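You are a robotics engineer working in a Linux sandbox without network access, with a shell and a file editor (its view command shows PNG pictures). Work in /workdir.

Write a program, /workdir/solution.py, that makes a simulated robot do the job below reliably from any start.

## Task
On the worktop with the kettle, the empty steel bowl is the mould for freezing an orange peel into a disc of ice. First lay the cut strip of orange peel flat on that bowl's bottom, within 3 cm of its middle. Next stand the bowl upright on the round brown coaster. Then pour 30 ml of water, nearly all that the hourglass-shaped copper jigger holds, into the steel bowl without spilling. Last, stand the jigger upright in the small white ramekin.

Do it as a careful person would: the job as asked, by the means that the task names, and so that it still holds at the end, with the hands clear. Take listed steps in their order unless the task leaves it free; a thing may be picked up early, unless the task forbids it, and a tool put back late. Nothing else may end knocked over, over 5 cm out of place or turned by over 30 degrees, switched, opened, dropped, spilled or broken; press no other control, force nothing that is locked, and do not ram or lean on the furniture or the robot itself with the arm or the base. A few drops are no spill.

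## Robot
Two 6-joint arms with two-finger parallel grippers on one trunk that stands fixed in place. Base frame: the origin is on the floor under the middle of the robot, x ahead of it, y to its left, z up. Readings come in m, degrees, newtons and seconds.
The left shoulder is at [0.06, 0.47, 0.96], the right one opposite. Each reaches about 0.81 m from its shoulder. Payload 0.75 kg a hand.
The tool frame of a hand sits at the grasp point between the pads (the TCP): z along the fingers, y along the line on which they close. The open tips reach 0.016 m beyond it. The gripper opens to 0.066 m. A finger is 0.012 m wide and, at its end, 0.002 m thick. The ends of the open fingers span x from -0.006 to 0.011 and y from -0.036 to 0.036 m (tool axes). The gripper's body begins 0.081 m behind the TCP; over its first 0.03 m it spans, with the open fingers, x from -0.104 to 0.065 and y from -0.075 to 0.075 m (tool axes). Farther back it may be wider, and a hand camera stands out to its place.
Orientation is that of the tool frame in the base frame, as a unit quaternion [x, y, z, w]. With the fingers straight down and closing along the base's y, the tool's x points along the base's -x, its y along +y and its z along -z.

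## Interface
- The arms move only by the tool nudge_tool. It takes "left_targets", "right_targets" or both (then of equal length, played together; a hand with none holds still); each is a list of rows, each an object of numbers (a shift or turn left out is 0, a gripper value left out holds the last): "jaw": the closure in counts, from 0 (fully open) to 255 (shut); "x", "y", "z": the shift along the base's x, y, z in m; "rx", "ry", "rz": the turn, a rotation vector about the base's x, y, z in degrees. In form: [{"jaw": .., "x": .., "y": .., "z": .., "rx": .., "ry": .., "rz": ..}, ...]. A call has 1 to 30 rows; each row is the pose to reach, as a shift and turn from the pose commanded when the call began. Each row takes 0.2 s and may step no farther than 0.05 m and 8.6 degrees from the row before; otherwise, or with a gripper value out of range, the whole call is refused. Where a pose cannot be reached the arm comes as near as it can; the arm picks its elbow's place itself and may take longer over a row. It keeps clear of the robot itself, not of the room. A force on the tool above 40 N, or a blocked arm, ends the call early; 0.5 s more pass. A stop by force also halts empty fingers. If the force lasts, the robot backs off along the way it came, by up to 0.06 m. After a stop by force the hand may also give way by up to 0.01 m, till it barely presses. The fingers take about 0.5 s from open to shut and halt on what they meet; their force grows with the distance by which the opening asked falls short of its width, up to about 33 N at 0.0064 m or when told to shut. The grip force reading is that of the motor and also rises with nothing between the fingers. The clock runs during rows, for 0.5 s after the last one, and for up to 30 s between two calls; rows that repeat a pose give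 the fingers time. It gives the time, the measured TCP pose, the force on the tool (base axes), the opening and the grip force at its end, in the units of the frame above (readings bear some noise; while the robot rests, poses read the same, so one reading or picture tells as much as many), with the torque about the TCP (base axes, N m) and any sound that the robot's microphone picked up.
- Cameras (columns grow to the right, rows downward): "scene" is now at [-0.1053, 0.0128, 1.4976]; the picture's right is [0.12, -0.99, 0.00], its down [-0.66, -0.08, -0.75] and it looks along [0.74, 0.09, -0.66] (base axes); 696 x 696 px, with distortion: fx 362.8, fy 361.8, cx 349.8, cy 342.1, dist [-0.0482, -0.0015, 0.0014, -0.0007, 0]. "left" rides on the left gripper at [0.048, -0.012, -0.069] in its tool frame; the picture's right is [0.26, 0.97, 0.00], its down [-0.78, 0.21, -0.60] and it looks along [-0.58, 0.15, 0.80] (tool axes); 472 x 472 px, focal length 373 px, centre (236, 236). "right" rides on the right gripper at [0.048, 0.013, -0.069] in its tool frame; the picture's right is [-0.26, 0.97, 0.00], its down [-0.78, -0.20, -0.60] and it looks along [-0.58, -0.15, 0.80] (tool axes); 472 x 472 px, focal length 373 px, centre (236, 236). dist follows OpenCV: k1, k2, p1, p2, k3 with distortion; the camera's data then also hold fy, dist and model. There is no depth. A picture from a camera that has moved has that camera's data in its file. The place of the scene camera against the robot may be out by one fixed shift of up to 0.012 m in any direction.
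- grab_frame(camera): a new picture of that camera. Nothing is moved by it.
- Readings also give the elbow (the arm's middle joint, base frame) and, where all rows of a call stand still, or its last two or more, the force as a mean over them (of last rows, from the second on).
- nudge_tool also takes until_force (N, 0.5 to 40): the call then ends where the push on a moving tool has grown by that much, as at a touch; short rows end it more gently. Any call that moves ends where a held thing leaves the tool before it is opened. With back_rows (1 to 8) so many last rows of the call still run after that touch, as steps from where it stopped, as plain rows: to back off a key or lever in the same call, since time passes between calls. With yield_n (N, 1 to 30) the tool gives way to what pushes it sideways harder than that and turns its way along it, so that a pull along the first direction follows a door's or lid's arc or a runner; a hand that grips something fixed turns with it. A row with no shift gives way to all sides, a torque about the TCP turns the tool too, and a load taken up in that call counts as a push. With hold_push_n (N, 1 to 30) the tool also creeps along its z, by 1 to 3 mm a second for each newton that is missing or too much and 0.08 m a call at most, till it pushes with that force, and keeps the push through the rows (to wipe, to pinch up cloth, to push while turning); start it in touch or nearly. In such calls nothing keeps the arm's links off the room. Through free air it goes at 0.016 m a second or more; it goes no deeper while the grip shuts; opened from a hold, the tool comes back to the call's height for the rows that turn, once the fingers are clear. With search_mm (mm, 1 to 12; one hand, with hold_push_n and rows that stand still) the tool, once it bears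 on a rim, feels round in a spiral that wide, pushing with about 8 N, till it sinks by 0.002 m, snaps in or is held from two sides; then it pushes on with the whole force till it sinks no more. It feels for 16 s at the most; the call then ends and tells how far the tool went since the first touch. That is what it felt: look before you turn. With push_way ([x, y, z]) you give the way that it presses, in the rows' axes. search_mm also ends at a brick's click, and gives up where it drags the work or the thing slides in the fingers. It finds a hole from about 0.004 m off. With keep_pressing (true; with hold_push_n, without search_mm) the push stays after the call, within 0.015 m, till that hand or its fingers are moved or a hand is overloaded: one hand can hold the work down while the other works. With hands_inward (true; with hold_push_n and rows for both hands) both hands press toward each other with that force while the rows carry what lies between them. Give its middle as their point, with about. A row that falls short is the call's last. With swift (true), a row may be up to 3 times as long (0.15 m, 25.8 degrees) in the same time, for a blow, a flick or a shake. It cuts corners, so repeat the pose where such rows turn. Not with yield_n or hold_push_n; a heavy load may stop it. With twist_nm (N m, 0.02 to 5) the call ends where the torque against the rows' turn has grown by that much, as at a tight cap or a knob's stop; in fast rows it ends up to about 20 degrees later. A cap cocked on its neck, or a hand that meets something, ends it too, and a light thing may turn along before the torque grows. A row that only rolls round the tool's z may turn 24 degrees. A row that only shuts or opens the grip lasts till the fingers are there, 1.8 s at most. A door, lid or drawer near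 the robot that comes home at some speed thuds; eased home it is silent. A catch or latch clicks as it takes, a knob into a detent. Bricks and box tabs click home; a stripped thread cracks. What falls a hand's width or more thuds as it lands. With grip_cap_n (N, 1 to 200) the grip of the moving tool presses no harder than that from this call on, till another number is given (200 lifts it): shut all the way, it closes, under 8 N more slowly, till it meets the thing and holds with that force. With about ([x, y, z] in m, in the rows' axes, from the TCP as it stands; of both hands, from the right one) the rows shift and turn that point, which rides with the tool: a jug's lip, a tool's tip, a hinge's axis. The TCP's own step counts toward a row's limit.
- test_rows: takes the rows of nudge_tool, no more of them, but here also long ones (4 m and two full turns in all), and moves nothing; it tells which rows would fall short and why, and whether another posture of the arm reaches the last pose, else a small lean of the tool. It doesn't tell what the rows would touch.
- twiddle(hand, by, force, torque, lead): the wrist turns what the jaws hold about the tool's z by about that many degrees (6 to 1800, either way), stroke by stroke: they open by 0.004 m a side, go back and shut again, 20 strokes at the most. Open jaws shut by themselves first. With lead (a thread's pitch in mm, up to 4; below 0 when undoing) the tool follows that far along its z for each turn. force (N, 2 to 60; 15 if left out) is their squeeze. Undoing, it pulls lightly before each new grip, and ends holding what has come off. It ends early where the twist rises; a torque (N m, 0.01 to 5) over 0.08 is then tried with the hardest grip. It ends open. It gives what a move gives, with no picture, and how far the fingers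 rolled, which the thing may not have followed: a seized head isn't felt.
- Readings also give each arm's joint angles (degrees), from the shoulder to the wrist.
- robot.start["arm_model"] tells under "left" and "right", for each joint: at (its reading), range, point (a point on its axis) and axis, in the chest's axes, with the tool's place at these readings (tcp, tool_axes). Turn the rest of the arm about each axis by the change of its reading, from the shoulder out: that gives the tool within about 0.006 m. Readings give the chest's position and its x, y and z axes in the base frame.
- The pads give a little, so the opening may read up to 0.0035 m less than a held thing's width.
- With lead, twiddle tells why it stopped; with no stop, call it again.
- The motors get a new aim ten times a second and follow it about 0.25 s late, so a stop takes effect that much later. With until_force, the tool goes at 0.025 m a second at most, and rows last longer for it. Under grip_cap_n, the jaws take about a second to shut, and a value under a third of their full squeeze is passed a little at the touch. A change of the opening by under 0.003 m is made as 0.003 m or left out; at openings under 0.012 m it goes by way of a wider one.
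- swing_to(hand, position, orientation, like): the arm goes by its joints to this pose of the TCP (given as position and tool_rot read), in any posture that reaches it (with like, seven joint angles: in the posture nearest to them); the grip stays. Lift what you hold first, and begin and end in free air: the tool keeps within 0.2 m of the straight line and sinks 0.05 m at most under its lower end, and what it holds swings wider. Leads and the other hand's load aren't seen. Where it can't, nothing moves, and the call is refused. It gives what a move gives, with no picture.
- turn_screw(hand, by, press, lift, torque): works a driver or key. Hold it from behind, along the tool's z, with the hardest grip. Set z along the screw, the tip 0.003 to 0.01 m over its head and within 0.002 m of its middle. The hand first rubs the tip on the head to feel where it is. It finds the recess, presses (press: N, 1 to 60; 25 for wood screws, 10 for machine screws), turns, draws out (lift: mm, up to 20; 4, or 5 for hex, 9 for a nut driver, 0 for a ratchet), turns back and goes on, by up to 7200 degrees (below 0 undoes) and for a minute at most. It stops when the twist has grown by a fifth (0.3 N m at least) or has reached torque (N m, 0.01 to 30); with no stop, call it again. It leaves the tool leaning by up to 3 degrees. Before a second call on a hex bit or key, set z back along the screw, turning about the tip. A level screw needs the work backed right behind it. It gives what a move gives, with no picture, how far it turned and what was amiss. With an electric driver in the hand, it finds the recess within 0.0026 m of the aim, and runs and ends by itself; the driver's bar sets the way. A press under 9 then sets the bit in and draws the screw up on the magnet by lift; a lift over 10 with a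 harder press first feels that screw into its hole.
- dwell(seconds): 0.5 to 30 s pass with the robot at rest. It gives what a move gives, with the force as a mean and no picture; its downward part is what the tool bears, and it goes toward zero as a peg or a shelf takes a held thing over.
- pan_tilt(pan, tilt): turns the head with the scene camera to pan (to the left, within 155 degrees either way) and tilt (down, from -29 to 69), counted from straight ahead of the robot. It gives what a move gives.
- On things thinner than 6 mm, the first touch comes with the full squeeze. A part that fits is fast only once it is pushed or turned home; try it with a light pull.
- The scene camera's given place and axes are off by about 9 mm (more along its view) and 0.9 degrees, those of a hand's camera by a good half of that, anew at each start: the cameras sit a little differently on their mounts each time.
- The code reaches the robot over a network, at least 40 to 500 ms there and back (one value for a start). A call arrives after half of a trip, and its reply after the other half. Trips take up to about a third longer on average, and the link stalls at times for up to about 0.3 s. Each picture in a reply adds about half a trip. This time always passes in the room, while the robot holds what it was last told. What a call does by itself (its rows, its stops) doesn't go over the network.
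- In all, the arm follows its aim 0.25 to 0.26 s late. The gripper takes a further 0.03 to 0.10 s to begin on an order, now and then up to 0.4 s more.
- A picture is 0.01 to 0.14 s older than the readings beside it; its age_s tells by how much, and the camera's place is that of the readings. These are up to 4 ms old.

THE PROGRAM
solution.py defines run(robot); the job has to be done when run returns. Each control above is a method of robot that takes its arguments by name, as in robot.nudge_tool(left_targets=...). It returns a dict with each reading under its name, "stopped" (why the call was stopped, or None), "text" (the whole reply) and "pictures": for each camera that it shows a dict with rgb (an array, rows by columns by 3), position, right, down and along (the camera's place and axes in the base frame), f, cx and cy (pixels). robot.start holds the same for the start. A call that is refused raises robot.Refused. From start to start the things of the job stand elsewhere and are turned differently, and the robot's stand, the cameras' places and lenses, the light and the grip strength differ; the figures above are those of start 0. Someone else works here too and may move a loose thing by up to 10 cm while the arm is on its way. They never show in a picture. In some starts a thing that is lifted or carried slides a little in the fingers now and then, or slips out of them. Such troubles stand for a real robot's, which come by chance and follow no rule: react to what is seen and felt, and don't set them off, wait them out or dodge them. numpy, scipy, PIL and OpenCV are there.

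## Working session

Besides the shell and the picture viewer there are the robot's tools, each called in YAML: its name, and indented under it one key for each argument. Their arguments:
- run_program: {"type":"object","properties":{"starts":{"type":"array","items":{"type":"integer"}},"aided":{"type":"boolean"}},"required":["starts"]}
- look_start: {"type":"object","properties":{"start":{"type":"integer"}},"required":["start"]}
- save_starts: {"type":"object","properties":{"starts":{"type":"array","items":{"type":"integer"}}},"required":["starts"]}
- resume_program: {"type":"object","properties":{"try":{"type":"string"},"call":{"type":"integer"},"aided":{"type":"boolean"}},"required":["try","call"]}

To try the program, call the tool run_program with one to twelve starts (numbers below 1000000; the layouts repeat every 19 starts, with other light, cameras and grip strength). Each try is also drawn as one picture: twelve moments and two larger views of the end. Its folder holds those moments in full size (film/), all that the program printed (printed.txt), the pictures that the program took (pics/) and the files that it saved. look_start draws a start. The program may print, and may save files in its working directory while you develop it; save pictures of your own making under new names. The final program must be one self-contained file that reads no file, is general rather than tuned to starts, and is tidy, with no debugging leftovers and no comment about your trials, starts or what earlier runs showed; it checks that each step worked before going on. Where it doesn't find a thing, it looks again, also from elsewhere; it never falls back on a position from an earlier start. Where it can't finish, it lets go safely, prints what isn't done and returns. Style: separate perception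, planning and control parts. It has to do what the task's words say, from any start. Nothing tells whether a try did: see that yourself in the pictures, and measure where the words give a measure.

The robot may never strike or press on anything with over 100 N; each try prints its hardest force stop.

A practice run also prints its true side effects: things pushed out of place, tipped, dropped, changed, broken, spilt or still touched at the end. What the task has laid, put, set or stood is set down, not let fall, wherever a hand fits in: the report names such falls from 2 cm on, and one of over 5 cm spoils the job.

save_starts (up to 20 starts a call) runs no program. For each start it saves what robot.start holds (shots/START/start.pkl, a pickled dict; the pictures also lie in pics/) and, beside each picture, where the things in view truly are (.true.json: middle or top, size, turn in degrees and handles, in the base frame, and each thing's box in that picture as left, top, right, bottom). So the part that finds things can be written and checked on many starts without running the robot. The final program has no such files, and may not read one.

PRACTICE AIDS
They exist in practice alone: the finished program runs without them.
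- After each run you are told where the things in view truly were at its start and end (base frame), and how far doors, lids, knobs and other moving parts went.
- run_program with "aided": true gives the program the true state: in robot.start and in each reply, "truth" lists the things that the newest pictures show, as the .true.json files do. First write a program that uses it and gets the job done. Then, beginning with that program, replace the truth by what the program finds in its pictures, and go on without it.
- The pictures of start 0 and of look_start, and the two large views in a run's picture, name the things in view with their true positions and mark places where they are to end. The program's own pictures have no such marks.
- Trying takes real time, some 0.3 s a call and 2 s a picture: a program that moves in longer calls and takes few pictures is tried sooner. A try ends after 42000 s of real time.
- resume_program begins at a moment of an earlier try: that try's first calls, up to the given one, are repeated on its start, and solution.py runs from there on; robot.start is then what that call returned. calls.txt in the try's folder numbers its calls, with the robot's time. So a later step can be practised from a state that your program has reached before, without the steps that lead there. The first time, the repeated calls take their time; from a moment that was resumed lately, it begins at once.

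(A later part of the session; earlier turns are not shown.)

```bash
cd /workdir && wc -l src/*.py && cat src/f_job.py
```

```text
   194 src/a_head.py
   416 src/b_see.py
   344 src/c_world.py
   410 src/d_plan.py
   191 src/e_arm.py
   514 src/f_job.py
  2069 total
# ======================================================================================================
# The job
# ======================================================================================================

POUR = 30.0             # ml
CLINGING = 6.5          # ml that stay in a briefly tilted jigger beyond what its shape holds
FILLS = POUR / np.array([1, 0.82, 0.7])     # ml of which POUR is "nearly all": the least, the likeliest, the most
PEEL_BENDS = 0.8, 0.72  # the peel is held by its own spring, bent to this share of its width: at first, at last
LIGHT_GRIP = 7          # N
GENTLY = 0.0032         # m a row by which the fingers let go
POUR_PACE = 0.014       # m a row: the jigger empties in about four seconds
ATTEMPTS = 8


def need(plan, what):
    if plan is None:
        raise Trouble("there is no reachable and clear pose to " + what)
    return plan.poses


def pouring_tilt(water):
    """Tilt at which a jigger that holds so many ml gives POUR."""
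    return tilt_to_keep(max(water - POUR - CLINGING, 0.1)) + np.clip(POUR + CLINGING - water - 1, 0, 3)


class Job:
    def __init__(self, robot):
        self.link, self.world = Link(robot), World()
        self.eyes = Eyes(self.link, self.world)
        self.arms = {side: Arm(self.link, self.world, side) for side in SHOULDERS}
        self.taken_at, self.peel_picks = {}, 0
        self.jigger_arm, self.water, self.poured = None, None, False

    # ---- looking ----

    def sees(self, camera, name):
        return name in self.eyes.look(camera, name)[1]

    def turn_head(self, pan, tilt):
        if np.abs(np.subtract(self.link.readings["head pan, tilt"], (pan, tilt))).max() > 1:
            self.link.call("pan_tilt", pan=pan, tilt=tilt)
            self.world.head_moved()

    def free_arms(self):
        return [arm for arm in self.arms.values() if not arm.load]

    def rest(self, *arms):
        for arm in arms:
            if arm.load:
                arm.travel(need(arm.planner.aside(arm.load, arm.joints), "hold the %s aside" % arm.load.name)[0])
            else:
                arm.travel(arm.planner.rest())

    def look_from(self, arm, point, distance, pitch, *wanted):
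        """Points a hand's camera at a place and looks; returns the View and the names of the things seen."""
        arm.set_jaws(OPEN)
        plan = arm.planner.view_of(point, distance, pitch, self.eyes.mounts[arm.side], arm.joints)
        if plan:
            arm.travel(plan.poses[0])
        return self.eyes.look(arm.side, *wanted)

    def find(self, name):
        """Looks for a thing from ever more places until it is seen."""
        if self.sees("scene", name):
            return
        self.rest(*self.arms.values())
        if self.sees("scene", name):
            return
        spots = [at_height((0.48, y), TOP) for y in (0.1, -0.15, 0.33, -0.33)]
        spots[:0] = [self.world.foot(thing) for thing in (name, "bowl")[:1 + (name == "peel")]
                     if thing in self.world.known]
        for spot in spots:
            arm = min(self.free_arms(), key=lambda free: gap(SHOULDERS[free.side], spot))
            found = name in self.look_from(arm, spot, 0.3, 85, name)[1]
            self.rest(arm)
            if found:
                return
            self.world.known.discard(name)
            if self.sees("scene", name):
                return
        for pan in (25, -25):
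            self.turn_head(pan, 42)
            found = self.sees("scene", name)
            self.turn_head(0, 45)
            if found:
                return
        raise Trouble("the %s is not to be seen" % name)

    def survey(self):
        """Clears the view, finds all things, and lets each hand's camera learn how its arm really stands."""
        self.turn_head(0, 45)
        self.eyes.look("scene", "jigger")
        for arm in self.arms.values():
            self.eyes.look(arm.side)
            self.rest(arm)
        self.world.known.clear()
        self.eyes.view("scene").spot_fixtures()
        self.world.brinks = dark_borders(self.eyes.look("scene", *THINGS)[0].picture, TOP)
        for name in THINGS:
            if name not in self.world.known:
                self.find(name)

    def get_bearings(self, arm, *names):
        """A look from afar with the wall's tiles in view, which tells the errors of the joints."""
        middle = np.mean([self.world.foot(name) for name in names], axis=0)
        self.look_from(arm, middle + UP * 0.06, 0.36, 62, *names)

    def close_in(self, arm, name, plan, what, roughly=False):
        """Goes to the first pose of a plan and looks again, until the thing is where the plan has it."""
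        go = arm.dash if roughly else arm.travel
        for _ in range(5):
            if name not in self.world.known:
                self.find(name)
            go(need(plan(), what)[0])
            seen = self.sees("scene", name)
            if not (seen and roughly):
                seen |= self.sees(arm.side, name)
            if not seen:
                before = self.world.foot(name)
                self.find(name)
                if gap(before, self.world.foot(name)) > 0.01:
                    continue
                go(need(plan(), what)[0])
            poses = need(plan(), what)
            if arm.is_near(poses[0]):
                return poses
        raise Trouble("the %s does not stay in its place" % name)

    def shift_of(self, name, *cameras):
        """Looks at a thing once more, just before a hand gets to it; returns by how much its place has changed."""
        before = self.world.foot(name)
        for camera in cameras:
            self.eyes.look(camera, name)
        shift = self.world.foot(name) - before
        if np.linalg.norm(shift) > 0.012:
            raise Trouble("the %s has been moved" % name)
        return shift

    # ---- taking and letting go ----

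    def holds(self, arm, name):
        if name == "peel":
            return self.eyes.peel_between_fingers(arm.side)
        least, most = HELD_WIDTHS[name]
        return least < arm.width < most

    def take(self, arm, name, rise):
        """Lifts what the closed fingers hold, and checks that it comes along."""
        if not self.holds(arm, name):
            raise Trouble("the fingers missed the " + name)
        hold = hold_for(arm.pose, self.world.foot(name))
        if name != "bowl":
            hold = hold.shifted([0, -(hold.p + hold.R[:, 2] * JIGGER_GRIP * (name == "jigger"))[1], 0])
        self.world.loads[arm.side], self.taken_at[arm.side] = Load(name, hold), arm.pose
        self.world.known.discard(name)
        self.world.arm_moved(arm.side, 15)
        lifted = arm.pose.shifted(UP * rise)
        try:
            arm.glide(lifted, 0.004)
        except Halted:
            self.check_hold(arm)
            arm.glide(lifted, 0.004)
        self.check_hold(arm)

    def check_hold(self, arm):
        if not self.holds(arm, arm.load.name):
            raise Trouble("the %s has slipped from the fingers" % arm.load.name)

    def forget_load(self, arm):
        self.world.put(arm.load.name, (arm.pose @ arm.load.pose).p, 0.02)
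        self.world.loads[arm.side] = None

    def let_go(self, arm, back):
        """Opens the fingers and draws them back."""
        name = arm.load.name
        self.forget_load(arm)
        if name == "jigger":
            raised = arm.pose.shifted(UP * 0.012)
            arm.open_and_sweep([arm.width + 0.005, JIGGER_OPENING, JIGGER_OPENING],
                               [raised, arm.planner.drawn_back(raised, back)], CALM)
        elif name == "peel":
            arm.set_jaws(PEEL_OPENING, step=GENTLY)
            arm.glide(arm.pose.shifted(UP * back), 0.008, 0.6 * CALM)
        else:
            arm.set_jaws(0.025, step=GENTLY)
            arm.glide(arm.planner.drawn_back(arm.pose, back), 0.008, 0.6 * CALM)

    def recover(self):
        """Brings each hand clear of the things after a step went wrong."""
        for arm in self.arms.values():
            if arm.load and not self.holds(arm, arm.load.name):
                self.forget_load(arm)
            pose = arm.pose
            if arm.load:
                arm.glide(pose.shifted(UP * np.clip(TOP + 0.06 - (pose @ arm.load.pose).p[2], 0, 0.04)), 0.006)
            elif pose.p[2] < TOP + 0.09:
                arm.set_jaws(max(arm.width + 0.012, 0.046), step=GENTLY)
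                arm.glide(pose.shifted(UP * 0.01), 0.004)
                arm.glide(arm.planner.drawn_back(arm.pose, 0.065), 0.008)

    def put_back(self, arm):
        """Sets what the hand holds down where it was taken from."""
        spot = self.taken_at[arm.side]
        arm.travel(spot.shifted(UP * 0.03))
        arm.lower(spot, 0.008)
        self.let_go(arm, 0.07)

    def empty_hands(self, but):
        for arm in self.arms.values():
            if arm.load and arm.load.name != but:
                self.put_back(arm)

    # ---- the peel ----

    def peel_lies_right(self, within=0.02):
        return {"peel", "bowl"} <= self.world.known and gap(self.world.foot("peel"), self.world.foot("bowl")) < within

    def pick_peel(self, arm, plan):
        arm.set_jaws(PEEL_OPENING)
        over, grasp = self.close_in(arm, "peel", lambda: plan(arm.joints), "take the peel")
        arm.glide(over.towards(grasp, 0.3), 0.004)
        grasp = grasp.shifted(self.shift_of("peel", arm.side))
        arm.glide(grasp.shifted(UP * 0.012), 0.0025)
        if arm.lower(grasp, 0.01):
            self.note_touch(arm, grasp.p[2])
        self.peel_picks += 1
        with suppress(Halted):      # the robot takes a peel that bends for a lost one
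            arm.set_jaws(np.interp(self.peel_picks, (2, 4), PEEL_BENDS) * self.world.peel_width, LIGHT_GRIP)
        self.take(arm, "peel", 0.025)

    def note_touch(self, arm, z):
        """Tells the World that the TCP is at height z, unless that is far from what it holds."""
        read, keys = joints_for(arm.side, self.link.pose(arm.side)), [arm.side + " joints", arm.side + " slop"]

        def misses(state):
            return (tool_pose(arm.side, read + self.world.joint_errors(arm.side, state)).p[2:] - z) / 0.002

        if self.world.surprise(keys, misses) < 3:
            self.world.correct(keys, misses)

    def roll_peel(self, arm):
        poses = need(arm.planner.peel_roll(arm.load, arm.joints), "turn the peel over")
        arm.travel(poses[0])
        self.eyes.look("scene")
        self.check_hold(arm)
        arm.sweep(poses[1:4], CALM, 4)
        arm.settle(poses[3], 0.003)
        with suppress(Halted):      # the robot takes a peel that turns in the fingers for a lost one
            arm.sweep(poses[4:], SLOW, 3)
        self.world.loads[arm.side], self.peel_picks = None, 0
        self.world.put("peel", arm.pose.to_outer(UP * TIP), 0.02)
        arm.set_jaws(PEEL_OPENING, step=GENTLY)
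        arm.glide(arm.pose.shifted(UP * 0.06), 0.008, CALM)

    def turn_peel(self):
        """Turns the peel skin side up, so that it will rest on its edge and not rock in the water."""
        arm = self.arms["left"]
        if not arm.load:
            if self.taken_at:
                self.find("peel")
            self.get_bearings(arm, "peel", "bowl", "coaster")
            self.look_at_peel(arm)
            if self.world.skin_up or self.peel_lies_right(SHAPES["bowl"].radius):
                return
            self.pick_peel(arm, arm.planner.peel_pick_aslant)
        self.roll_peel(arm)
        self.look_at_peel(arm)
        if not self.world.skin_up:
            raise Trouble("the peel has not turned over")

    def look_at_peel(self, arm):
        if "peel" not in self.look_from(arm, self.world.foot("peel"), 0.21, 85, "peel")[1]:
            self.find("peel")
            self.look_from(arm, self.world.foot("peel"), 0.21, 85, "peel")

    def set_peel_down(self, arm):
        over, lay = self.close_in(arm, "bowl", lambda: arm.planner.peel_lay(arm.load, arm.joints), "lay the peel")
        self.check_hold(arm)
        arm.glide(over, 0.004)
        arm.glide(lay.shifted(UP * 0.014), 0.003)
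        lay = lay.shifted(self.shift_of("bowl", "scene"))
        if arm.lower(lay.shifted(UP * 0.004), 0.0):
            arm.glide(arm.pose.shifted(UP * 0.002), 0.003)
        self.let_go(arm, 0.075)

    def slide_peel(self, arm):
        """Draws a peel that lies off the middle of the bowl there, under the fingertips."""
        arm.set_jaws(OPEN)
        _, touch, middle = self.close_in(arm, "peel", lambda: arm.planner.peel_slide(arm.joints), "slide the peel")
        arm.set_jaws(SLIDE_OPENING)
        arm.glide(touch.shifted(UP * 0.014), 0.003)
        arm.lower(touch, 0.008)
        arm.follow(arm.planner.straight(arm.joints, Pose(at_height(middle.p, touch.p[2] - 0.003), middle.R)), SLOW, 3)
        for name in ("bowl", "peel"):
            self.world.put(name, self.world.foot("bowl"), 0.015)
        arm.glide(middle.shifted(UP * 0.07), 0.008)

    def lay_peel(self):
        arm = self.arms["left"]
        if not arm.load:
            if not self.sees(arm.side, "peel"):
                self.find("peel")
            if self.peel_lies_right():
                return
        if not arm.load and self.peel_lies_right(SHAPES["bowl"].radius):
            self.slide_peel(arm)
        else:
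            if not arm.load:
                self.look_at_peel(arm)
                self.pick_peel(arm, arm.planner.peel_pick)
            self.set_peel_down(arm)
        if not (self.sees(arm.side, "peel")
                or "peel" in self.look_from(arm, self.world.foot("bowl"), 0.22, 88, "peel", "bowl")[1]):
            self.find("peel")
        if not self.peel_lies_right():
            raise Trouble("the peel does not lie in the middle of the bowl")

    # ---- the bowl ----

    def bowl_stands_right(self, within=0.014):
        return ({"bowl", "coaster"} <= self.world.known
                and gap(self.world.foot("bowl"), self.world.foot("coaster")) < within)

    def pick_bowl(self, arm):
        arm.set_jaws(BOWL_OPENING)
        over, grasp = self.close_in(arm, "bowl", lambda: arm.planner.bowl_pick(arm.joints), "take the bowl")
        arm.glide(over.towards(grasp, 0.35), 0.003)
        grasp = grasp.shifted(self.shift_of("bowl", arm.side))
        arm.glide(grasp)
        arm.set_jaws(0, LIGHT_GRIP)
        arm.set_jaws(0)
        self.world.known.discard("peel")
        self.take(arm, "bowl", 0.03)

    def stand_bowl(self):
        arm = self.arms["left"]
        self.empty_hands(but="bowl")
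        if not arm.load:
            self.find("bowl")
            if self.bowl_stands_right():
                return
            self.pick_bowl(arm)
        for _ in range(4):
            self.eyes.look("scene", "coaster")
            over, stand, _ = need(arm.planner.bowl_stand(arm.load, arm.joints), "stand the bowl on the coaster")
            if arm.pose.apart(over)[0] < 0.012:
                break
            arm.travel(over)
            self.check_hold(arm)
        arm.glide(stand.shifted(UP * 0.016), 0.002)
        arm.lower(stand, 0.002)
        self.let_go(arm, 0.055)
        self.eyes.look(arm.side, "bowl")
        self.look_from(arm, self.world.foot("bowl"), 0.26, 88, "bowl", "peel")
        self.rest(arm)
        if "bowl" not in self.eyes.look("scene", "bowl", "coaster")[1]:
            self.find("bowl")
        if not self.bowl_stands_right():
            raise Trouble("the bowl does not stand on the middle of the coaster")

    def keep_bowl_on_coaster(self):
        self.eyes.look("scene")
        if not self.bowl_stands_right(0.035):
            self.rest(*self.free_arms())
            self.stand_bowl()

    # ---- the jigger ----

    def choose_jigger_arm(self, tilt):
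        plans = {side: arm.planner.jigger_pick(arm.joints, tilt) for side, arm in self.arms.items()}
        costs = {side: plan.cost + 8 * (side == "left") for side, plan in plans.items() if plan}
        if not costs:
            raise Trouble("neither arm can work the jigger")
        arm = self.arms[min(costs, key=costs.get)]
        self.rest(*(other for other in self.arms.values() if other is not arm))
        return arm

    def measure_water(self, arm):
        """Millilitres in the jigger, from the water's line on its wall."""
        amounts = []
        lowest, highest = water_line(FILLS[0]), water_line(FILLS[-1])
        for pitch, distance in ((88, 0.15), (80, 0.13), (96, 0.14), (72, 0.15), (84, 0.17)):
            mouth = self.world.foot("jigger") + UP * (JIGGER.height - 0.02)
            view, seen = self.look_from(arm, mouth, distance, pitch, "jigger")
            height = "jigger" in seen and water_height(view.picture, view.sightings["jigger"].pose, lowest, highest)
            amounts += [water_in_jigger(height)] if height else []
            if len(amounts) > 1 and np.diff(sorted(amounts)).min() < 1.5:
                break
        return float(np.median(amounts if len(amounts) > 1 else amounts + [FILLS[1]]))

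    def pick_jigger(self, tilt):
        self.find("jigger")
        arm = self.jigger_arm = self.choose_jigger_arm(tilt)
        self.get_bearings(arm, "jigger", "ramekin")
        if tilt and not self.water:
            self.water = self.measure_water(arm)
        arm.set_jaws(JIGGER_OPENING)
        before, near, grasp = self.close_in(arm, "jigger", lambda: arm.planner.jigger_pick(arm.joints, tilt),
                                            "take the jigger")
        arm.glide(before, 0.004)
        arm.glide(near, 0.003)
        grasp = grasp.shifted(self.shift_of("jigger", arm.side))
        arm.glide(grasp)
        arm.glide(grasp.shifted(self.shift_of("jigger", arm.side)))
        arm.set_jaws(0, LIGHT_GRIP)
        arm.set_jaws(0)
        self.take(arm, "jigger", 0.02)
        self.eyes.look(arm.side)

    def tilt_through(self, arm, stations, pace, stride):
        """Carries the jigger through these poses of its own, however it sits in the fingers by now."""
        tools = [station @ facing(arm.load.pose).inverse() for station in stations]
        arm.follow(np.array([arm.joints] + [joints_for(arm.side, tool) for tool in tools]), pace, stride)
        self.check_hold(arm)
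        return tools[-1]

    def pour_water(self):
        if self.poured:
            return
        if not (self.jigger_arm and self.jigger_arm.load):
            if "peel" in self.world.known and not self.peel_lies_right(0.026):
                self.lay_peel()
            self.stand_bowl()
            self.pick_jigger(pouring_tilt(self.water or FILLS[1]))
        arm, tilt = self.jigger_arm, pouring_tilt(self.water)
        poses = self.close_in(arm, "bowl", lambda: arm.planner.pour(arm.load, arm.joints, tilt), "pour")
        if not self.bowl_stands_right(0.022):
            self.put_back(arm)
            raise Trouble("the bowl no longer stands on the coaster")
        course = [pose @ facing(arm.load.pose) for pose in poses]
        dry = 1 + int(np.clip(tilt_to_keep(self.water) - 8, 0, 32) / tilt * (len(course) - 1))
        arm.settle(self.tilt_through(arm, course[:dry], CALM, 6), 0.004)
        try:
            shift = self.shift_of("bowl", arm.side, "scene")
        except Trouble:
            self.tilt_through(arm, course[:1], CALM, 6)
            raise
        course = [station.shifted(shift) for station in course]
        way_on = arm.planner.way_on(arm.load, [station @ facing(arm.load.pose).inverse() for station in course])
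        self.tilt_through(arm, course[dry:], POUR_PACE, 24)
        for _ in range(3):
            if arm.load_tilt > tilt - 2:
                break
            self.tilt_through(arm, course[-1:], SLOW, 24)
        self.poured = arm.load_tilt > tilt - 4
        if not self.poured:
            self.tilt_through(arm, course[::-1], CALM, 24)
            raise Trouble("the jigger was not tilted far enough")
        arm.follow(np.vstack([arm.joints, way_on]), QUICK)

    def jigger_stands_right(self):
        return ({"jigger", "ramekin"} <= self.world.known
                and gap(self.world.foot("jigger"), self.world.foot("ramekin")) < 0.033)

    def stand_jigger(self):
        if not (self.jigger_arm and self.jigger_arm.load):
            self.find("jigger")
            if self.jigger_stands_right():
                return
            self.pick_jigger(None)
        arm = self.jigger_arm
        over, stand, _ = self.close_in(arm, "ramekin", lambda: arm.planner.jigger_stand(arm.load, arm.joints),
                                       "stand the jigger in the ramekin", roughly=True)
        self.check_hold(arm)
        arm.sweep([over.shifted(UP * -0.01), stand], 0.6 * CALM)
        for _ in range(3):
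            if arm.pose.p[2] > stand.p[2] + 0.006:
                arm.sweep([stand], SLOW)
        if arm.pose.p[2] > stand.p[2] + 0.012:
            raise Trouble("the jigger has not gone down to the ramekin's floor")
        self.let_go(arm, 0.1)
        if not self.sees(arm.side, "jigger"):
            self.find("jigger")
        if not self.jigger_stands_right():
            raise Trouble("the jigger does not stand in the ramekin")

    # ---- the whole ----

    def attempt(self, *steps):
        """Does these steps, with a few tries; returns None, or else why the last try failed."""
        reasons = []
        for _ in range(ATTEMPTS):
            try:
                if reasons:
                    self.recover()
                if len(reasons) > 1 and reasons[-1] == reasons[-2]:     # a new hold may do better
                    self.empty_hands(but=None)
                for step in steps:
                    step()
                return None
            except Trouble as trouble:
                reasons.append(str(trouble))
                print("Trouble:", trouble)
        return reasons[-1]

    def run(self):
        steps = [("find the things", self.survey),
                 ("turn the peel over", lambda: self.attempt(self.turn_peel)),      # the job goes on without it
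                 ("lay the peel in the bowl", self.lay_peel),
                 ("stand the bowl on the coaster", self.stand_bowl),
                 ("pour the water", self.pour_water),
                 ("stand the jigger in the ramekin", self.stand_jigger),
                 ("leave the bowl on the coaster", self.keep_bowl_on_coaster)]
        for number, (_, step) in enumerate(steps):
            reason = self.attempt(step)
            if reason:
                self.attempt(self.recover, lambda: self.empty_hands(but=None), lambda: self.rest(*self.free_arms()))
                print("Not done: %s (%s)." % (", ".join(task for task, _ in steps[number:]), reason))
                return
        print("Done.")


def run(robot):
    Job(robot).run()
```

```bash
cd /workdir && cat src/d_plan.py
```

```text
# ======================================================================================================
# Planning
# ======================================================================================================

JIGGER = SHAPES["jigger"]
MARGIN = 0.025          # clearance that is sought between a hand and other things
SAG = 0.01              # by so much a carried thing may slide down in the fingers
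PEEL_OPENING, SLIDE_OPENING, BOWL_OPENING, JIGGER_OPENING = 0.066, 0.012, 0.04, 0.052
JIGGER_GRIP = 0.056     # height at which the jigger is gripped, just over its waist
JIGGER_WAIST = 0.024
JIGGER_TAPER = 0.336    # growth of its width with height there
THROW = 0.015           # the stream lands about so far ahead of the jigger's lip
POUR_STATIONS = 13
BOWL_BERTH = ((0.04, 0.06, 0.068, 0.094, 0.1), (0.02, 0.04, 0.067, 0.067, 0.008))     # least height by radius
# Rolling the peel over: the fingertips' way as (ahead of its last place, height, the fingers' pitch).
ROLL = ((0.075, 0.05, 88), (0.075, 0.05, 65), (0.075, 0.052, 42), (0.075, 0.05, 19),
        (0.045, 0.038, 24), (0.015, 0.026, 32), (0.0, 0.016, 40))
ROLL_GROUND = (np.arange(0.34, 0.67, 0.02), np.arange(-0.06, 0.43, 0.03))       # x and y of places for it

Plan = namedtuple("Plan", "cost poses")


def water_in_jigger(height, tilt=0.0):
    """Millilitres in the jigger when the water meets its lowest wall `height` over the foot."""
    step = 0.0002
    heights = np.arange(JIGGER_BOTTOM + step / 2, JIGGER.height, step)
    radii = JIGGER.radius_at(heights) - JIGGER_WALL
    shore = (heights - height) / np.tan(np.radians(max(tilt, 1e-3))) + JIGGER.radius_at(height) - JIGGER_WALL
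    shore = np.clip(shore / radii, -1, 1)
    return 1e6 * step * float((radii ** 2 * (np.arccos(shore) - shore * np.sqrt(1 - shore ** 2))).sum())


def water_line(millilitres):
    """Height over the foot up to which so much water fills the upright jigger."""
    heights = np.linspace(JIGGER_BOTTOM, JIGGER.height, 40)
    return float(np.interp(millilitres, [water_in_jigger(height) for height in heights], heights))


def tilt_to_keep(millilitres):
    """Tilt at which the jigger pours out all but so much."""
    tilts = np.arange(85.0, 20.0, -0.5)
    return float(np.interp(millilitres, [water_in_jigger(JIGGER.height, tilt) + 1e-6 * (90 - tilt)
                                         for tilt in tilts], tilts))


def load_points(load):
    if load is None:
        return np.zeros((0, 3))
    if load.name == "peel":
        return load.pose.to_outer(Shape.circle(-0.008, 0.032, 12))
    return load.pose.to_outer(SHAPES[load.name].surface(16))


def hold_for(tool, foot):
    """Pose in the tool frame of a thing that stands upright at `foot`."""
    return tool.inverse() @ standing(foot)


def facing(hold):
    """The same hold of a round thing, with its x axis turned the way that the fingers point."""
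    return Pose(hold.p, hold.R @ about_z(heading(hold.R[2])))


def pouring_course(hold, tilt, way):
    """Tool poses in the bowl's frame that tilt the jigger towards the heading `way`, and the lip's mean height.

    They begin well over the rim; the stream lands in the middle, from as low as the jigger and the hand allow.
    """
    body = np.vstack(GRIPPER_PARTS + [finger_points(JIGGER_WAIST)] + [hold.to_outer(
        Shape.circle(h, JIGGER.radius_at(h), 12)) for h in np.linspace(0, JIGGER.height, 13)])
    lip, tools, heights = -THROW * level(way), [], []
    angles = np.linspace(0, tilt, POUR_STATIONS)
    for angle in angles:
        R = turn(angle * level(way + 90))
        tools.append(Pose(lip - R @ (JIGGER.radius * level(way) + JIGGER.height * UP), R) @ hold.inverse())
        points = tools[-1].to_outer(body)
        heights.append((np.interp(np.hypot(points[:, 0], points[:, 1]), *BOWL_BERTH) - points[:, 2]).max())
    heights[0] = SHAPES["bowl"].height + MARGIN + SAG + JIGGER.height
    for k in range(1, len(angles)):
        heights[k] = max(heights[k:] + [heights[k - 1] - 0.003 * angles[1]])
    course = [tool.shifted(UP * height) for tool, height in zip(tools, heights)]
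    return course, np.mean(heights[len(angles) // 2:])


class Planner:
    """Chooses poses and paths for one arm, clear of what the World holds."""

    def __init__(self, world, side):
        self.world, self.side = world, side

    def bearing(self, point):
        return heading(point - SHOULDERS[self.side])

    def _obstacles(self, skip):
        things = [(self.world.foot(name), SHAPES[name].radius, SHAPES[name].height)
                  for name in self.world.known if name not in skip and name in ("bowl", "jigger", "ramekin")]
        rows = [(*foot[:2], radius, foot[2] + height) for foot, radius, height in
                things + list(self.world.fixtures.values())]
        return np.array(rows).reshape(-1, 4)

    def _gauge(self, width, load, skip, floor):
        """A function that gives the clearance of the arm at some joint angles."""
        hand = np.vstack(GRIPPER_PARTS + [finger_points(width), load_points(load)])
        x, y, radius, top = self._obstacles(skip).T

        def clearance(q):
            elbow, wrist, tool = arm_chain(self.side, q)
            points = np.vstack([tool.to_outer(hand), link_points(elbow, wrist)])
            beside = np.hypot(points[:, :1] - x, points[:, 1:2] - y) - radius
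            above = points[:, 2:] - top
            apart = np.where((beside > 0) & (above > 0), np.hypot(beside, above), np.maximum(beside, above))
            return min(apart.min(initial=1), points[:, 2].min() - floor)

        return clearance

    def _best(self, options, now, width, load=None, skip=(), extra=None):
        """The cheapest of the options (cost, poses) that is in reach and clear, or None."""
        clearance, best = self._gauge(width, load, skip, TOP - MARGIN), None
        for cost, poses in sorted(options, key=lambda option: option[0]):
            if best and cost >= best.cost:
                break
            joints = np.array([joints_for(self.side, pose) for pose in poses])
            room = joint_room(joints)
            if room < 0 or np.abs(np.diff(joints, axis=0)).max(initial=0) > 60:
                continue
            cost += 0.3 * max(0, 10 - room) + 0.012 * np.abs(joints[0] - now).sum()
            if best and cost >= best.cost:
                continue
            clear = min(clearance(q) for q in joints)
            cost += 300 * max(0, MARGIN - clear) + (extra(poses) if extra else 0)
            if clear > 0.002 and cost < (best.cost if best else 1e3):
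                best = Plan(cost, poses)
        return best

    # ---- paths ----

    def straight(self, start, goal):
        """Joint angles along the straight line from the joint angles `start` to the pose `goal`."""
        first = tool_pose(self.side, start)
        distance, angle = first.apart(goal)
        parts = np.linspace(0, 1, int(max(distance / 0.012, angle / 4)) + 2)
        return np.array([start] + [joints_for(self.side, first.towards(goal, part)) for part in parts[1:]])

    def swept(self, start, goal):
        end = joints_for(self.side, goal)
        return np.linspace(start, end, int(np.abs(end - start).max() / 2.5) + 2)

    def _ways(self, start, goal, level_only):
        """Candidate paths as lists of legs, the lowest and shortest first."""
        first = tool_pose(self.side, start)
        low, aside = max(first.p[2], goal.p[2]), np.cross(UP, unit(goal.p - first.p))
        stations = [[]]
        for rise in (0, 0.03, 0.06, 0.1, 0.15):
            ends = [Pose(at_height(pose.p, low + rise), pose.R) for pose in (first, goal)]
            stations += [ends, ends[:1], ends[1:]]
            stations += [[ends[0], ends[0].towards(ends[1], 0.5).shifted(aside * by), ends[1]]
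                         for by in (0.05, -0.05, 0.11, -0.11)]
        for vias, kind in itertools.product(stations, (self.straight,) if level_only else (self.straight, self.swept)):
            legs, q = [], start
            for pose in vias + [goal]:
                legs.append(kind(q, pose))
                q = legs[-1][-1]
            yield legs

    def route(self, start, goal, width, load, skip=()):
        """Legs of joint angles that lead to `goal` clear of all things; a vessel stays level, the peel low."""
        load = load and Load(load.name, load.pose.shifted(-SAG * load.pose.R[:, 2]))
        is_peel = bool(load) and load.name == "peel"
        clearance = self._gauge(width, load, skip, TOP - 0.02 * is_peel)
        ends = [start, joints_for(self.side, goal)]
        tight = [(tool_pose(self.side, q).p, clearance(q)) for q in ends]
        least_room = min(0, joint_room(np.array(ends))) - 2
        best, best_spare = None, -0.012
        for legs in self._ways(start, goal, load and not is_peel):
            path = np.vstack(legs)
            if joint_room(path) < least_room or np.abs(np.diff(path, axis=0)).max() > 20:
                continue
            spare = 1
            for q in path:
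                here = tool_pose(self.side, q).p
                need = min([MARGIN] + [clear + 0.3 * np.linalg.norm(here - end) for end, clear in tight])
                spare = min(spare, clearance(q) - need)
                if spare <= best_spare:
                    break
            if spare > best_spare:
                best, best_spare = legs, spare
            if spare > -0.003:
                break
        if best is None:
            raise Trouble("there is no clear way for the %s arm" % self.side)
        return best

    # ---- poses ----

    def rest(self):
        return Pose(SHOULDERS[self.side] * [0, 1.06, 0] + [0.28, 0, TOP + 0.25], pointing(0, 88))

    def drawn_back(self, pose, by):
        """The pose that lies back along the fingers by that much, or as far as the arm reaches."""
        poses = [pose.shifted(-part * by * pose.R[:, 2]) for part in np.linspace(1, 0, 8)]
        return next((back for back in poses if joint_room(joints_for(self.side, back)) > -4), pose)

    def aside(self, load, now):
        """A pose that keeps a load upright and the arm out of the scene camera's view of the things."""
        options = []
        for x, out, z, yaw in itertools.product((0.34, 0.42), (0.95, 0.8), (0.06, 0.14), range(0, 360, 20)):
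            foot = np.array([x, out * SHOULDERS[self.side][1], TOP + z])
            options.append((10 * (x + z - out), [Pose(foot, about_z(yaw)) @ load.pose.inverse()]))
        return self._best(options, now, JIGGER_OPENING, load)

    def view_of(self, point, distance, pitch, mount, now):
        """A pose from which the hand's camera sees `point`, with the fingers about `pitch` below level."""
        target = mount.to_outer(unit([0, -0.15, 1]) * distance)
        options = []
        for more, swing, far in itertools.product((0, -10, -20, -30, 10), (0, 25, -25, 50, -50), (1, 1.25, 0.8)):
            R = pointing(self.bearing(point) + swing, pitch + more)
            pose = Pose(point - R @ (mount.p + (target - mount.p) * far), R)
            if pose.p[2] < TOP + 0.24:
                options.append((abs(more) / 5 + abs(swing) / 25 + 10 * abs(far - 1), [pose]))
        return self._best(options, now, OPEN)

    def _stretch_cost(self, poses):
        """Cost of a nearly straight elbow, at which the hand is unsteady and friction reads as a large force."""
        return 0.5 * max(0, 50 - min(joints_for(self.side, pose)[2] for pose in poses))

    def _coaster_cost(self, poses):
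        """Cost of the gripper's body coming down near the coaster, or a fingertip on it."""
        def around_coaster(points):
            points = np.vstack([pose.to_outer(points) for pose in poses]) - self.world.foot("coaster")
            return np.hypot(points[:, 0], points[:, 1]) - SHAPES["coaster"].radius, points[:, 2]

        beside, above = around_coaster(np.vstack(GRIPPER_PARTS))
        cost = 1000 * max(0, MARGIN - above[beside < 0.015].min(initial=1))
        beside, above = around_coaster(finger_points(PEEL_OPENING))
        return cost + 3000 * np.clip(0.006 - beside[above < 0.01].min(initial=1), 0, 0.015)

    def _peel_grasps(self, lean, flip, aheads):
        """Ways to take the peel across its width, as (cost, pose of the fingertips' middle on its floor)."""
        for turned, ahead, aside in itertools.product((0, 10, -10, 20, -20), aheads, (0, 0.005, -0.005)):
            azimuth = self.world.peel_axis + turned + flip
            R = pointing(azimuth, 90 + lean)
            tips = self.world.foot("peel") + ahead * level(azimuth) + aside * R[:, 1]
            yield abs(turned) / 2 + 600 * (abs(ahead - aheads[0]) + abs(aside)), Pose(tips - TIP * R[:, 2], R)

    def peel_pick_aslant(self, now):
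        """Poses over and at the peel, leaning so that the wrist can then stand it on its broad end and beyond."""
        options = [(cost + (38 - lean) ** 2 / 30 + flip / 3, [grasp.shifted(UP * 0.05), grasp.shifted(UP * 0.001)])
                   for lean, flip in itertools.product((38, 33, 26, 18, 8), (0, 180))
                   for cost, grasp in self._peel_grasps(lean, flip, (0.01, 0.004))]
        return self._best(options, now, PEEL_OPENING, None, (),
                          lambda poses: self._coaster_cost(poses) + 3 * self._stretch_cost(poses))

    def _free_radius(self, point):
        """Distance from a point of the worktop to the nearest thing on it; tall things count as nearer."""
        x, y, radius, top = np.vstack([self._obstacles(()),
                                       [*self.world.foot("coaster")[:2], SHAPES["coaster"].radius, TOP]]).T
        return (np.hypot(point[0] - x, point[1] - y) - radius - np.maximum(0, top - TOP - 0.06)).min()

    def peel_roll(self, load, now):
        """Poses that stand a peel which is held aslant on its end, and draw it over on to its other side."""
        here, options = tool_pose(self.side, now).p, []
        for x, y, swing in itertools.product(*ROLL_GROUND, (45, 60, 75, 90, 105, -45, -60, -75, -90, -105)):
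            place = np.array([x, y, TOP])
            azimuth = self.bearing(place) + swing
            ends = [place + ahead * level(azimuth) for ahead in (-0.005, 0.06)]
            free = min(self._free_radius(end) for end in ends)
            inland = min(np.linalg.norm(self.world.brinks - end, axis=1).min(initial=1) for end in ends)
            if free > 0.035 and inland > 0.11:
                axes = [pointing(azimuth, pitch) for _, _, pitch in ROLL]
                poses = [Pose(place + ahead * level(azimuth) + height * UP - TIP * R[:, 2], R)
                         for (ahead, height, _), R in zip(ROLL, axes)]
                cramped = 2000 * (max(0, 0.085 - free) ** 2 + max(0, 0.17 - inland) ** 2)
                options.append((10 * gap(poses[0].p, here) + cramped, poses))

        def further_cost(poses):
            try:
                self.route(now, poses[0], PEEL_OPENING, load)
            except Trouble:
                return 1e3
            return self._coaster_cost(poses) + self._stretch_cost(poses)

        return self._best(options, now, PEEL_OPENING, None, (), further_cost)

    def peel_pick(self, now):
        """Poses over and at the peel, leaning no more than its way into the bowl needs."""
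        options, onward = [], {}
        for lean, flip in itertools.product((0, 10, -10, 20, -20, 30, -30), (0, 180)):
            for cost, grasp in self._peel_grasps(lean, flip, (0,)):
                grasp = grasp.shifted(UP * 0.006 * abs(np.sin(np.radians(lean))))
                options.append((0.7 * cost + abs(lean) / 4, [grasp.shifted(UP * 0.065), grasp]))

        def further_cost(poses):
            key = round(poses[1].R[2, 0], 2)
            if key not in onward:
                onward[key] = self.peel_lay(Load("peel", hold_for(poses[1], self.world.foot("peel"))), now)
            return (onward[key].cost if onward[key] else 500) + self._coaster_cost(poses)

        return self._best(options, now, PEEL_OPENING, None, (), further_cost)

    def _rim_cost(self, poses):
        """Cost of the gripper's body coming near the bowl's rim at the second of these poses."""
        body = poses[1].to_outer(np.vstack(GRIPPER_PARTS)) - self.world.foot("bowl")
        near_rim = np.abs(np.hypot(body[:, 0], body[:, 1]) - SHAPES["bowl"].radius) < 0.022
        spare = body[near_rim, 2].min(initial=1) - SHAPES["bowl"].height
        return 1e3 if spare < 0.003 else 400 * max(0, 0.015 - spare)

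    def peel_lay(self, load, now):
        """Poses over the bowl and with the peel on its bottom."""
        bottom = self.world.foot("bowl") + UP * FLOORS["bowl"]
        outward, options = level(self.bearing(bottom)), []
        for yaw, short, tip in itertools.product(range(0, 360, 15), (0, 0.008), (0, 10, 20)):
            peel = Pose(bottom - short * outward, turn(-tip * np.cross(UP, outward)) @ about_z(yaw))
            lay = peel.shifted(UP * 0.03 * np.sin(np.radians(tip))) @ load.pose.inverse()
            options.append((300 * short + tip, [lay.shifted(UP * 0.078), lay]))
        return self._best(options, now, PEEL_OPENING, load, ("bowl",), self._rim_cost)

    def peel_slide(self, now):
        """Poses over a peel that lies in the bowl, with the fingertips on it, and with it in the bowl's middle."""
        foot, options = self.world.foot("peel"), []
        way = at_height(self.world.foot("bowl") - foot, 0)
        for lean, swing in itertools.product((0, 10, 20, 30), range(-90, 91, 30)):
            R = turn(-lean * level(self.bearing(foot) + 90)) @ pointing(self.bearing(foot) + swing, 90)
            touch = Pose(foot + UP * 0.003 - TIP * R[:, 2], R)
            options.append((lean / 4 + 2 * abs(R[:, 1] @ unit(way)),
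                            [touch.shifted(UP * 0.07 + way / 2), touch, touch.shifted(way)]))
        return self._best(options, now, SLIDE_OPENING, None, ("bowl",), self._rim_cost)

    def bowl_pick(self, now):
        """Poses over and at the bowl's rim, at a place from which it can be stood on the coaster."""
        foot, options = self.world.foot("bowl"), []
        for swing, lean, flip in itertools.product(range(-100, 101, 20), (6, 14, 22, 30), (90, -90)):
            inward = level(self.bearing(foot) + swing)
            R = turn(-lean * np.cross(UP, inward)) @ pointing(heading(inward) + flip, 90)
            grasp = Pose(foot - 0.0785 * inward + UP * 0.047, R)
            options.append((abs(swing) / 25 + (lean - 6) / 3, [grasp.shifted(-0.055 * R[:, 2]), grasp]))
        onward = {}

        def standing_cost(poses):
            key = round(poses[1].R[2, 1], 2)
            if key not in onward:
                load = Load("bowl", hold_for(poses[1], foot))
                onward[key] = self.bowl_stand(load, joints_for(self.side, poses[1]))
            return onward[key].cost if onward[key] else 1e3

        return self._best(options, now, BOWL_OPENING, None, ("bowl",), standing_cost)

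    def bowl_stand(self, load, now):
        """Poses over the coaster, with the bowl on it, and clear of its rim again."""
        foot = self.world.foot("coaster") + UP * FLOORS["coaster"]
        for x, y, radius, _ in self._obstacles(("bowl",)):
            spare = gap(foot, (x, y)) - radius - SHAPES["bowl"].radius
            foot = foot + unit(foot - [x, y, foot[2]]) * np.clip(0.018 - spare, 0, 0.006)
        options = []
        for yaw in range(0, 360, 10):
            stand = Pose(foot, about_z(yaw)) @ load.pose.inverse()
            options.append((0, [stand.shifted(UP * 0.03), stand, stand.shifted(-0.05 * stand.R[:, 2])]))
        return self._best(options, now, BOWL_OPENING, load, ("bowl",))

    def jigger_pick(self, now, tilt):
        """Poses before and at the jigger, for a hold that allows pouring (unless tilt is None) and standing it."""
        foot, options = self.world.foot("jigger"), []
        for swing, pitch in itertools.product(range(-72, 73, 8), (32, 38, 26)):
            R = pointing(self.bearing(foot) + swing, pitch)
            grasp = Pose(foot + UP * JIGGER_GRIP + 0.002 * level(self.bearing(foot) + swing), R)
            options.append((abs(swing) / 25 + abs(pitch - 33) / 3,
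                            [grasp.shifted(-0.075 * R[:, 2]), grasp.shifted(-0.035 * R[:, 2]), grasp]))
        onward = {}

        def later_cost(poses):
            q = joints_for(self.side, poses[-1])
            key = (round(poses[-1].R[2, 2], 2), q[3] > 0)
            if key not in onward:
                load = Load("jigger", hold_for(poses[-1], foot))
                plans = [self.jigger_stand(load, q)] + ([self.pour(load, q, tilt)] if tilt else [])
                onward[key] = sum(plan.cost if plan else 1e3 for plan in plans)
            return onward[key]

        in_ramekin = self.world.floor_under("jigger") > TOP + FLOORS["coaster"]
        return self._best(options, now, JIGGER_OPENING, None, ("jigger", "ramekin")[:1 + in_ramekin], later_cost)

    def pour(self, load, now, tilt):
        """Poses from upright over the bowl to `tilt`, at even steps, that pour into its middle."""
        aim, hold, options = self.world.foot("bowl"), facing(load.pose), []
        for way in (30, 45, 60, 75, 90, -30, -45, -60, -75, -90):
            course, fall = pouring_course(hold, tilt, way)
            for swing in range(-96, 97, 8):
                frame = Pose(aim, about_z(self.bearing(aim) + swing))
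                options.append((abs(swing) / 40 + 400 * (fall - 0.08), [frame @ tool for tool in course]))
        return self._best(options, now, JIGGER_WAIST, load, ("bowl", "jigger"), self._stretch_cost)

    def jigger_stand(self, load, now):
        """Poses over the ramekin, with the jigger in it, and drawn back from it."""
        foot = self.world.foot("ramekin") + UP * FLOORS["ramekin"]
        grip, bearing, options = facing(load.pose).inverse(), self.bearing(foot), []
        for swing, short in itertools.product(range(-72, 73, 8), (0, 0.006)):
            stand = Pose(foot - short * level(bearing), about_z(bearing + swing)) @ grip
            options.append((abs(swing) / 25 + 300 * short,
                            [stand.shifted(UP * 0.065), stand, stand.shifted(UP * 0.012 - 0.09 * stand.R[:, 2])]))
        return self._best(options, now, JIGGER_OPENING, None, ("jigger", "ramekin"), self._stretch_cost)

    def way_on(self, load, course):
        """Joint angles that right the jigger after a pouring course, on the way to the ramekin if there is one."""
        back = [joints_for(self.side, pose.shifted(UP * 0.035)) for pose in course[-3:3:-1]]
        stand = "ramekin" in self.world.known and self.jigger_stand(load, back[-1])
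        if stand:
            with suppress(Trouble):
                return np.vstack(back[:3] + self.route(back[3], stand.poses[0], JIGGER_WAIST, load))
        return np.array(back + [joints_for(self.side, course[0])])
```

```bash
cd /workdir && cat dev/x12.py; for s in 653 658; do echo == $s; grep -n -E "LIPS|tilt_through" runs/050_start$s/dev.txt | cut -c1-400; done
```

```text
_pw, _sj = Job.pour_water, Job.stand_jigger
_shots = []
_wrap(Arm, 'sweep', lambda s, r, poses, *a, **k: _p('   sweep', s.side, poses[-1].p.round(3), 'err', _mm(s.pose.p - poses[-1].p), s.link.readings[s.side + '_ft_force']))
_wrap(Arm, 'dash', lambda s, r, goal, *a, **k: _p('   dash', s.side, goal.p.round(3), 'err', _mm(s.pose.p - goal.p)))
_tt = Job.tilt_through
def _tt2(job, arm, stations, pace, stride):
    t = job.link.readings['time']; r = _tt(job, arm, stations, pace, stride)
    _p('tilt_through', pace, 'took %.1f' % (job.link.readings['time'] - t), 'tilt %.1f' % arm.load_tilt)
    if pace == POUR_PACE:
        _S['t0'] = job.link.readings['time']; b = job.world.foot('bowl')
        lips = [s.to_outer(Shape.circle(JIGGER.height, JIGGER.radius, 36)) for s in stations]
        _p('LIPS', ' '.join(_mm(l[l[:, 2].argmin()] - b) for l in lips), 'heading %.0f' % heading(stations[-1].R[:, 2]), 'peel', _mm(job.world.foot('peel') - b), job.world.peel_axis)
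    return r
Job.tilt_through = _tt2
def _sj2(job):
    _sj(job); _print('ending took %.1f' % (job.link.readings['time'] - _S['t0']))
Job.stand_jigger = _sj2
_wrap(Job, 'roll_peel'); _wrap(Job, 'turn_peel')
_wrap(Planner, 'peel_pick_aslant', lambda s, r, *a: r and _p('   aslant cost %.1f pointed end %s lean %.0f' % (r.cost, 'up' if r.poses[1].R[:, 2] @ level(s.world.peel_axis) < 0 else 'down', angle_between(r.poses[1].R[:, 2], -UP))))
== 653
197:[282 352s] tilt_through 0.018 took 3.6 tilt 26.3
200:[285 357s] tilt_through 0.014 took 5.6 tilt 78.4
201:[285 357s] LIPS (-15 3 167) (-15 -1 153) (-15 -1 133) (-15 -1 115) (-15 -1 103) (-15 -1 95) (-15 -1 87) (-15 -1 80) heading -4 peel (4 -7 3) 72.0
== 658
141:[185 236s] tilt_through 0.018 took 4.4 tilt 26.7
144:[188 243s] tilt_through 0.014 took 6.2 tilt 78.6
145:[188 243s] LIPS (-15 4 167) (-15 4 151) (-15 4 132) (-15 4 115) (-15 4 103) (-15 4 95) (-15 4 87) (-15 4 82) heading -14 peel (2 2 3) 140.0
```

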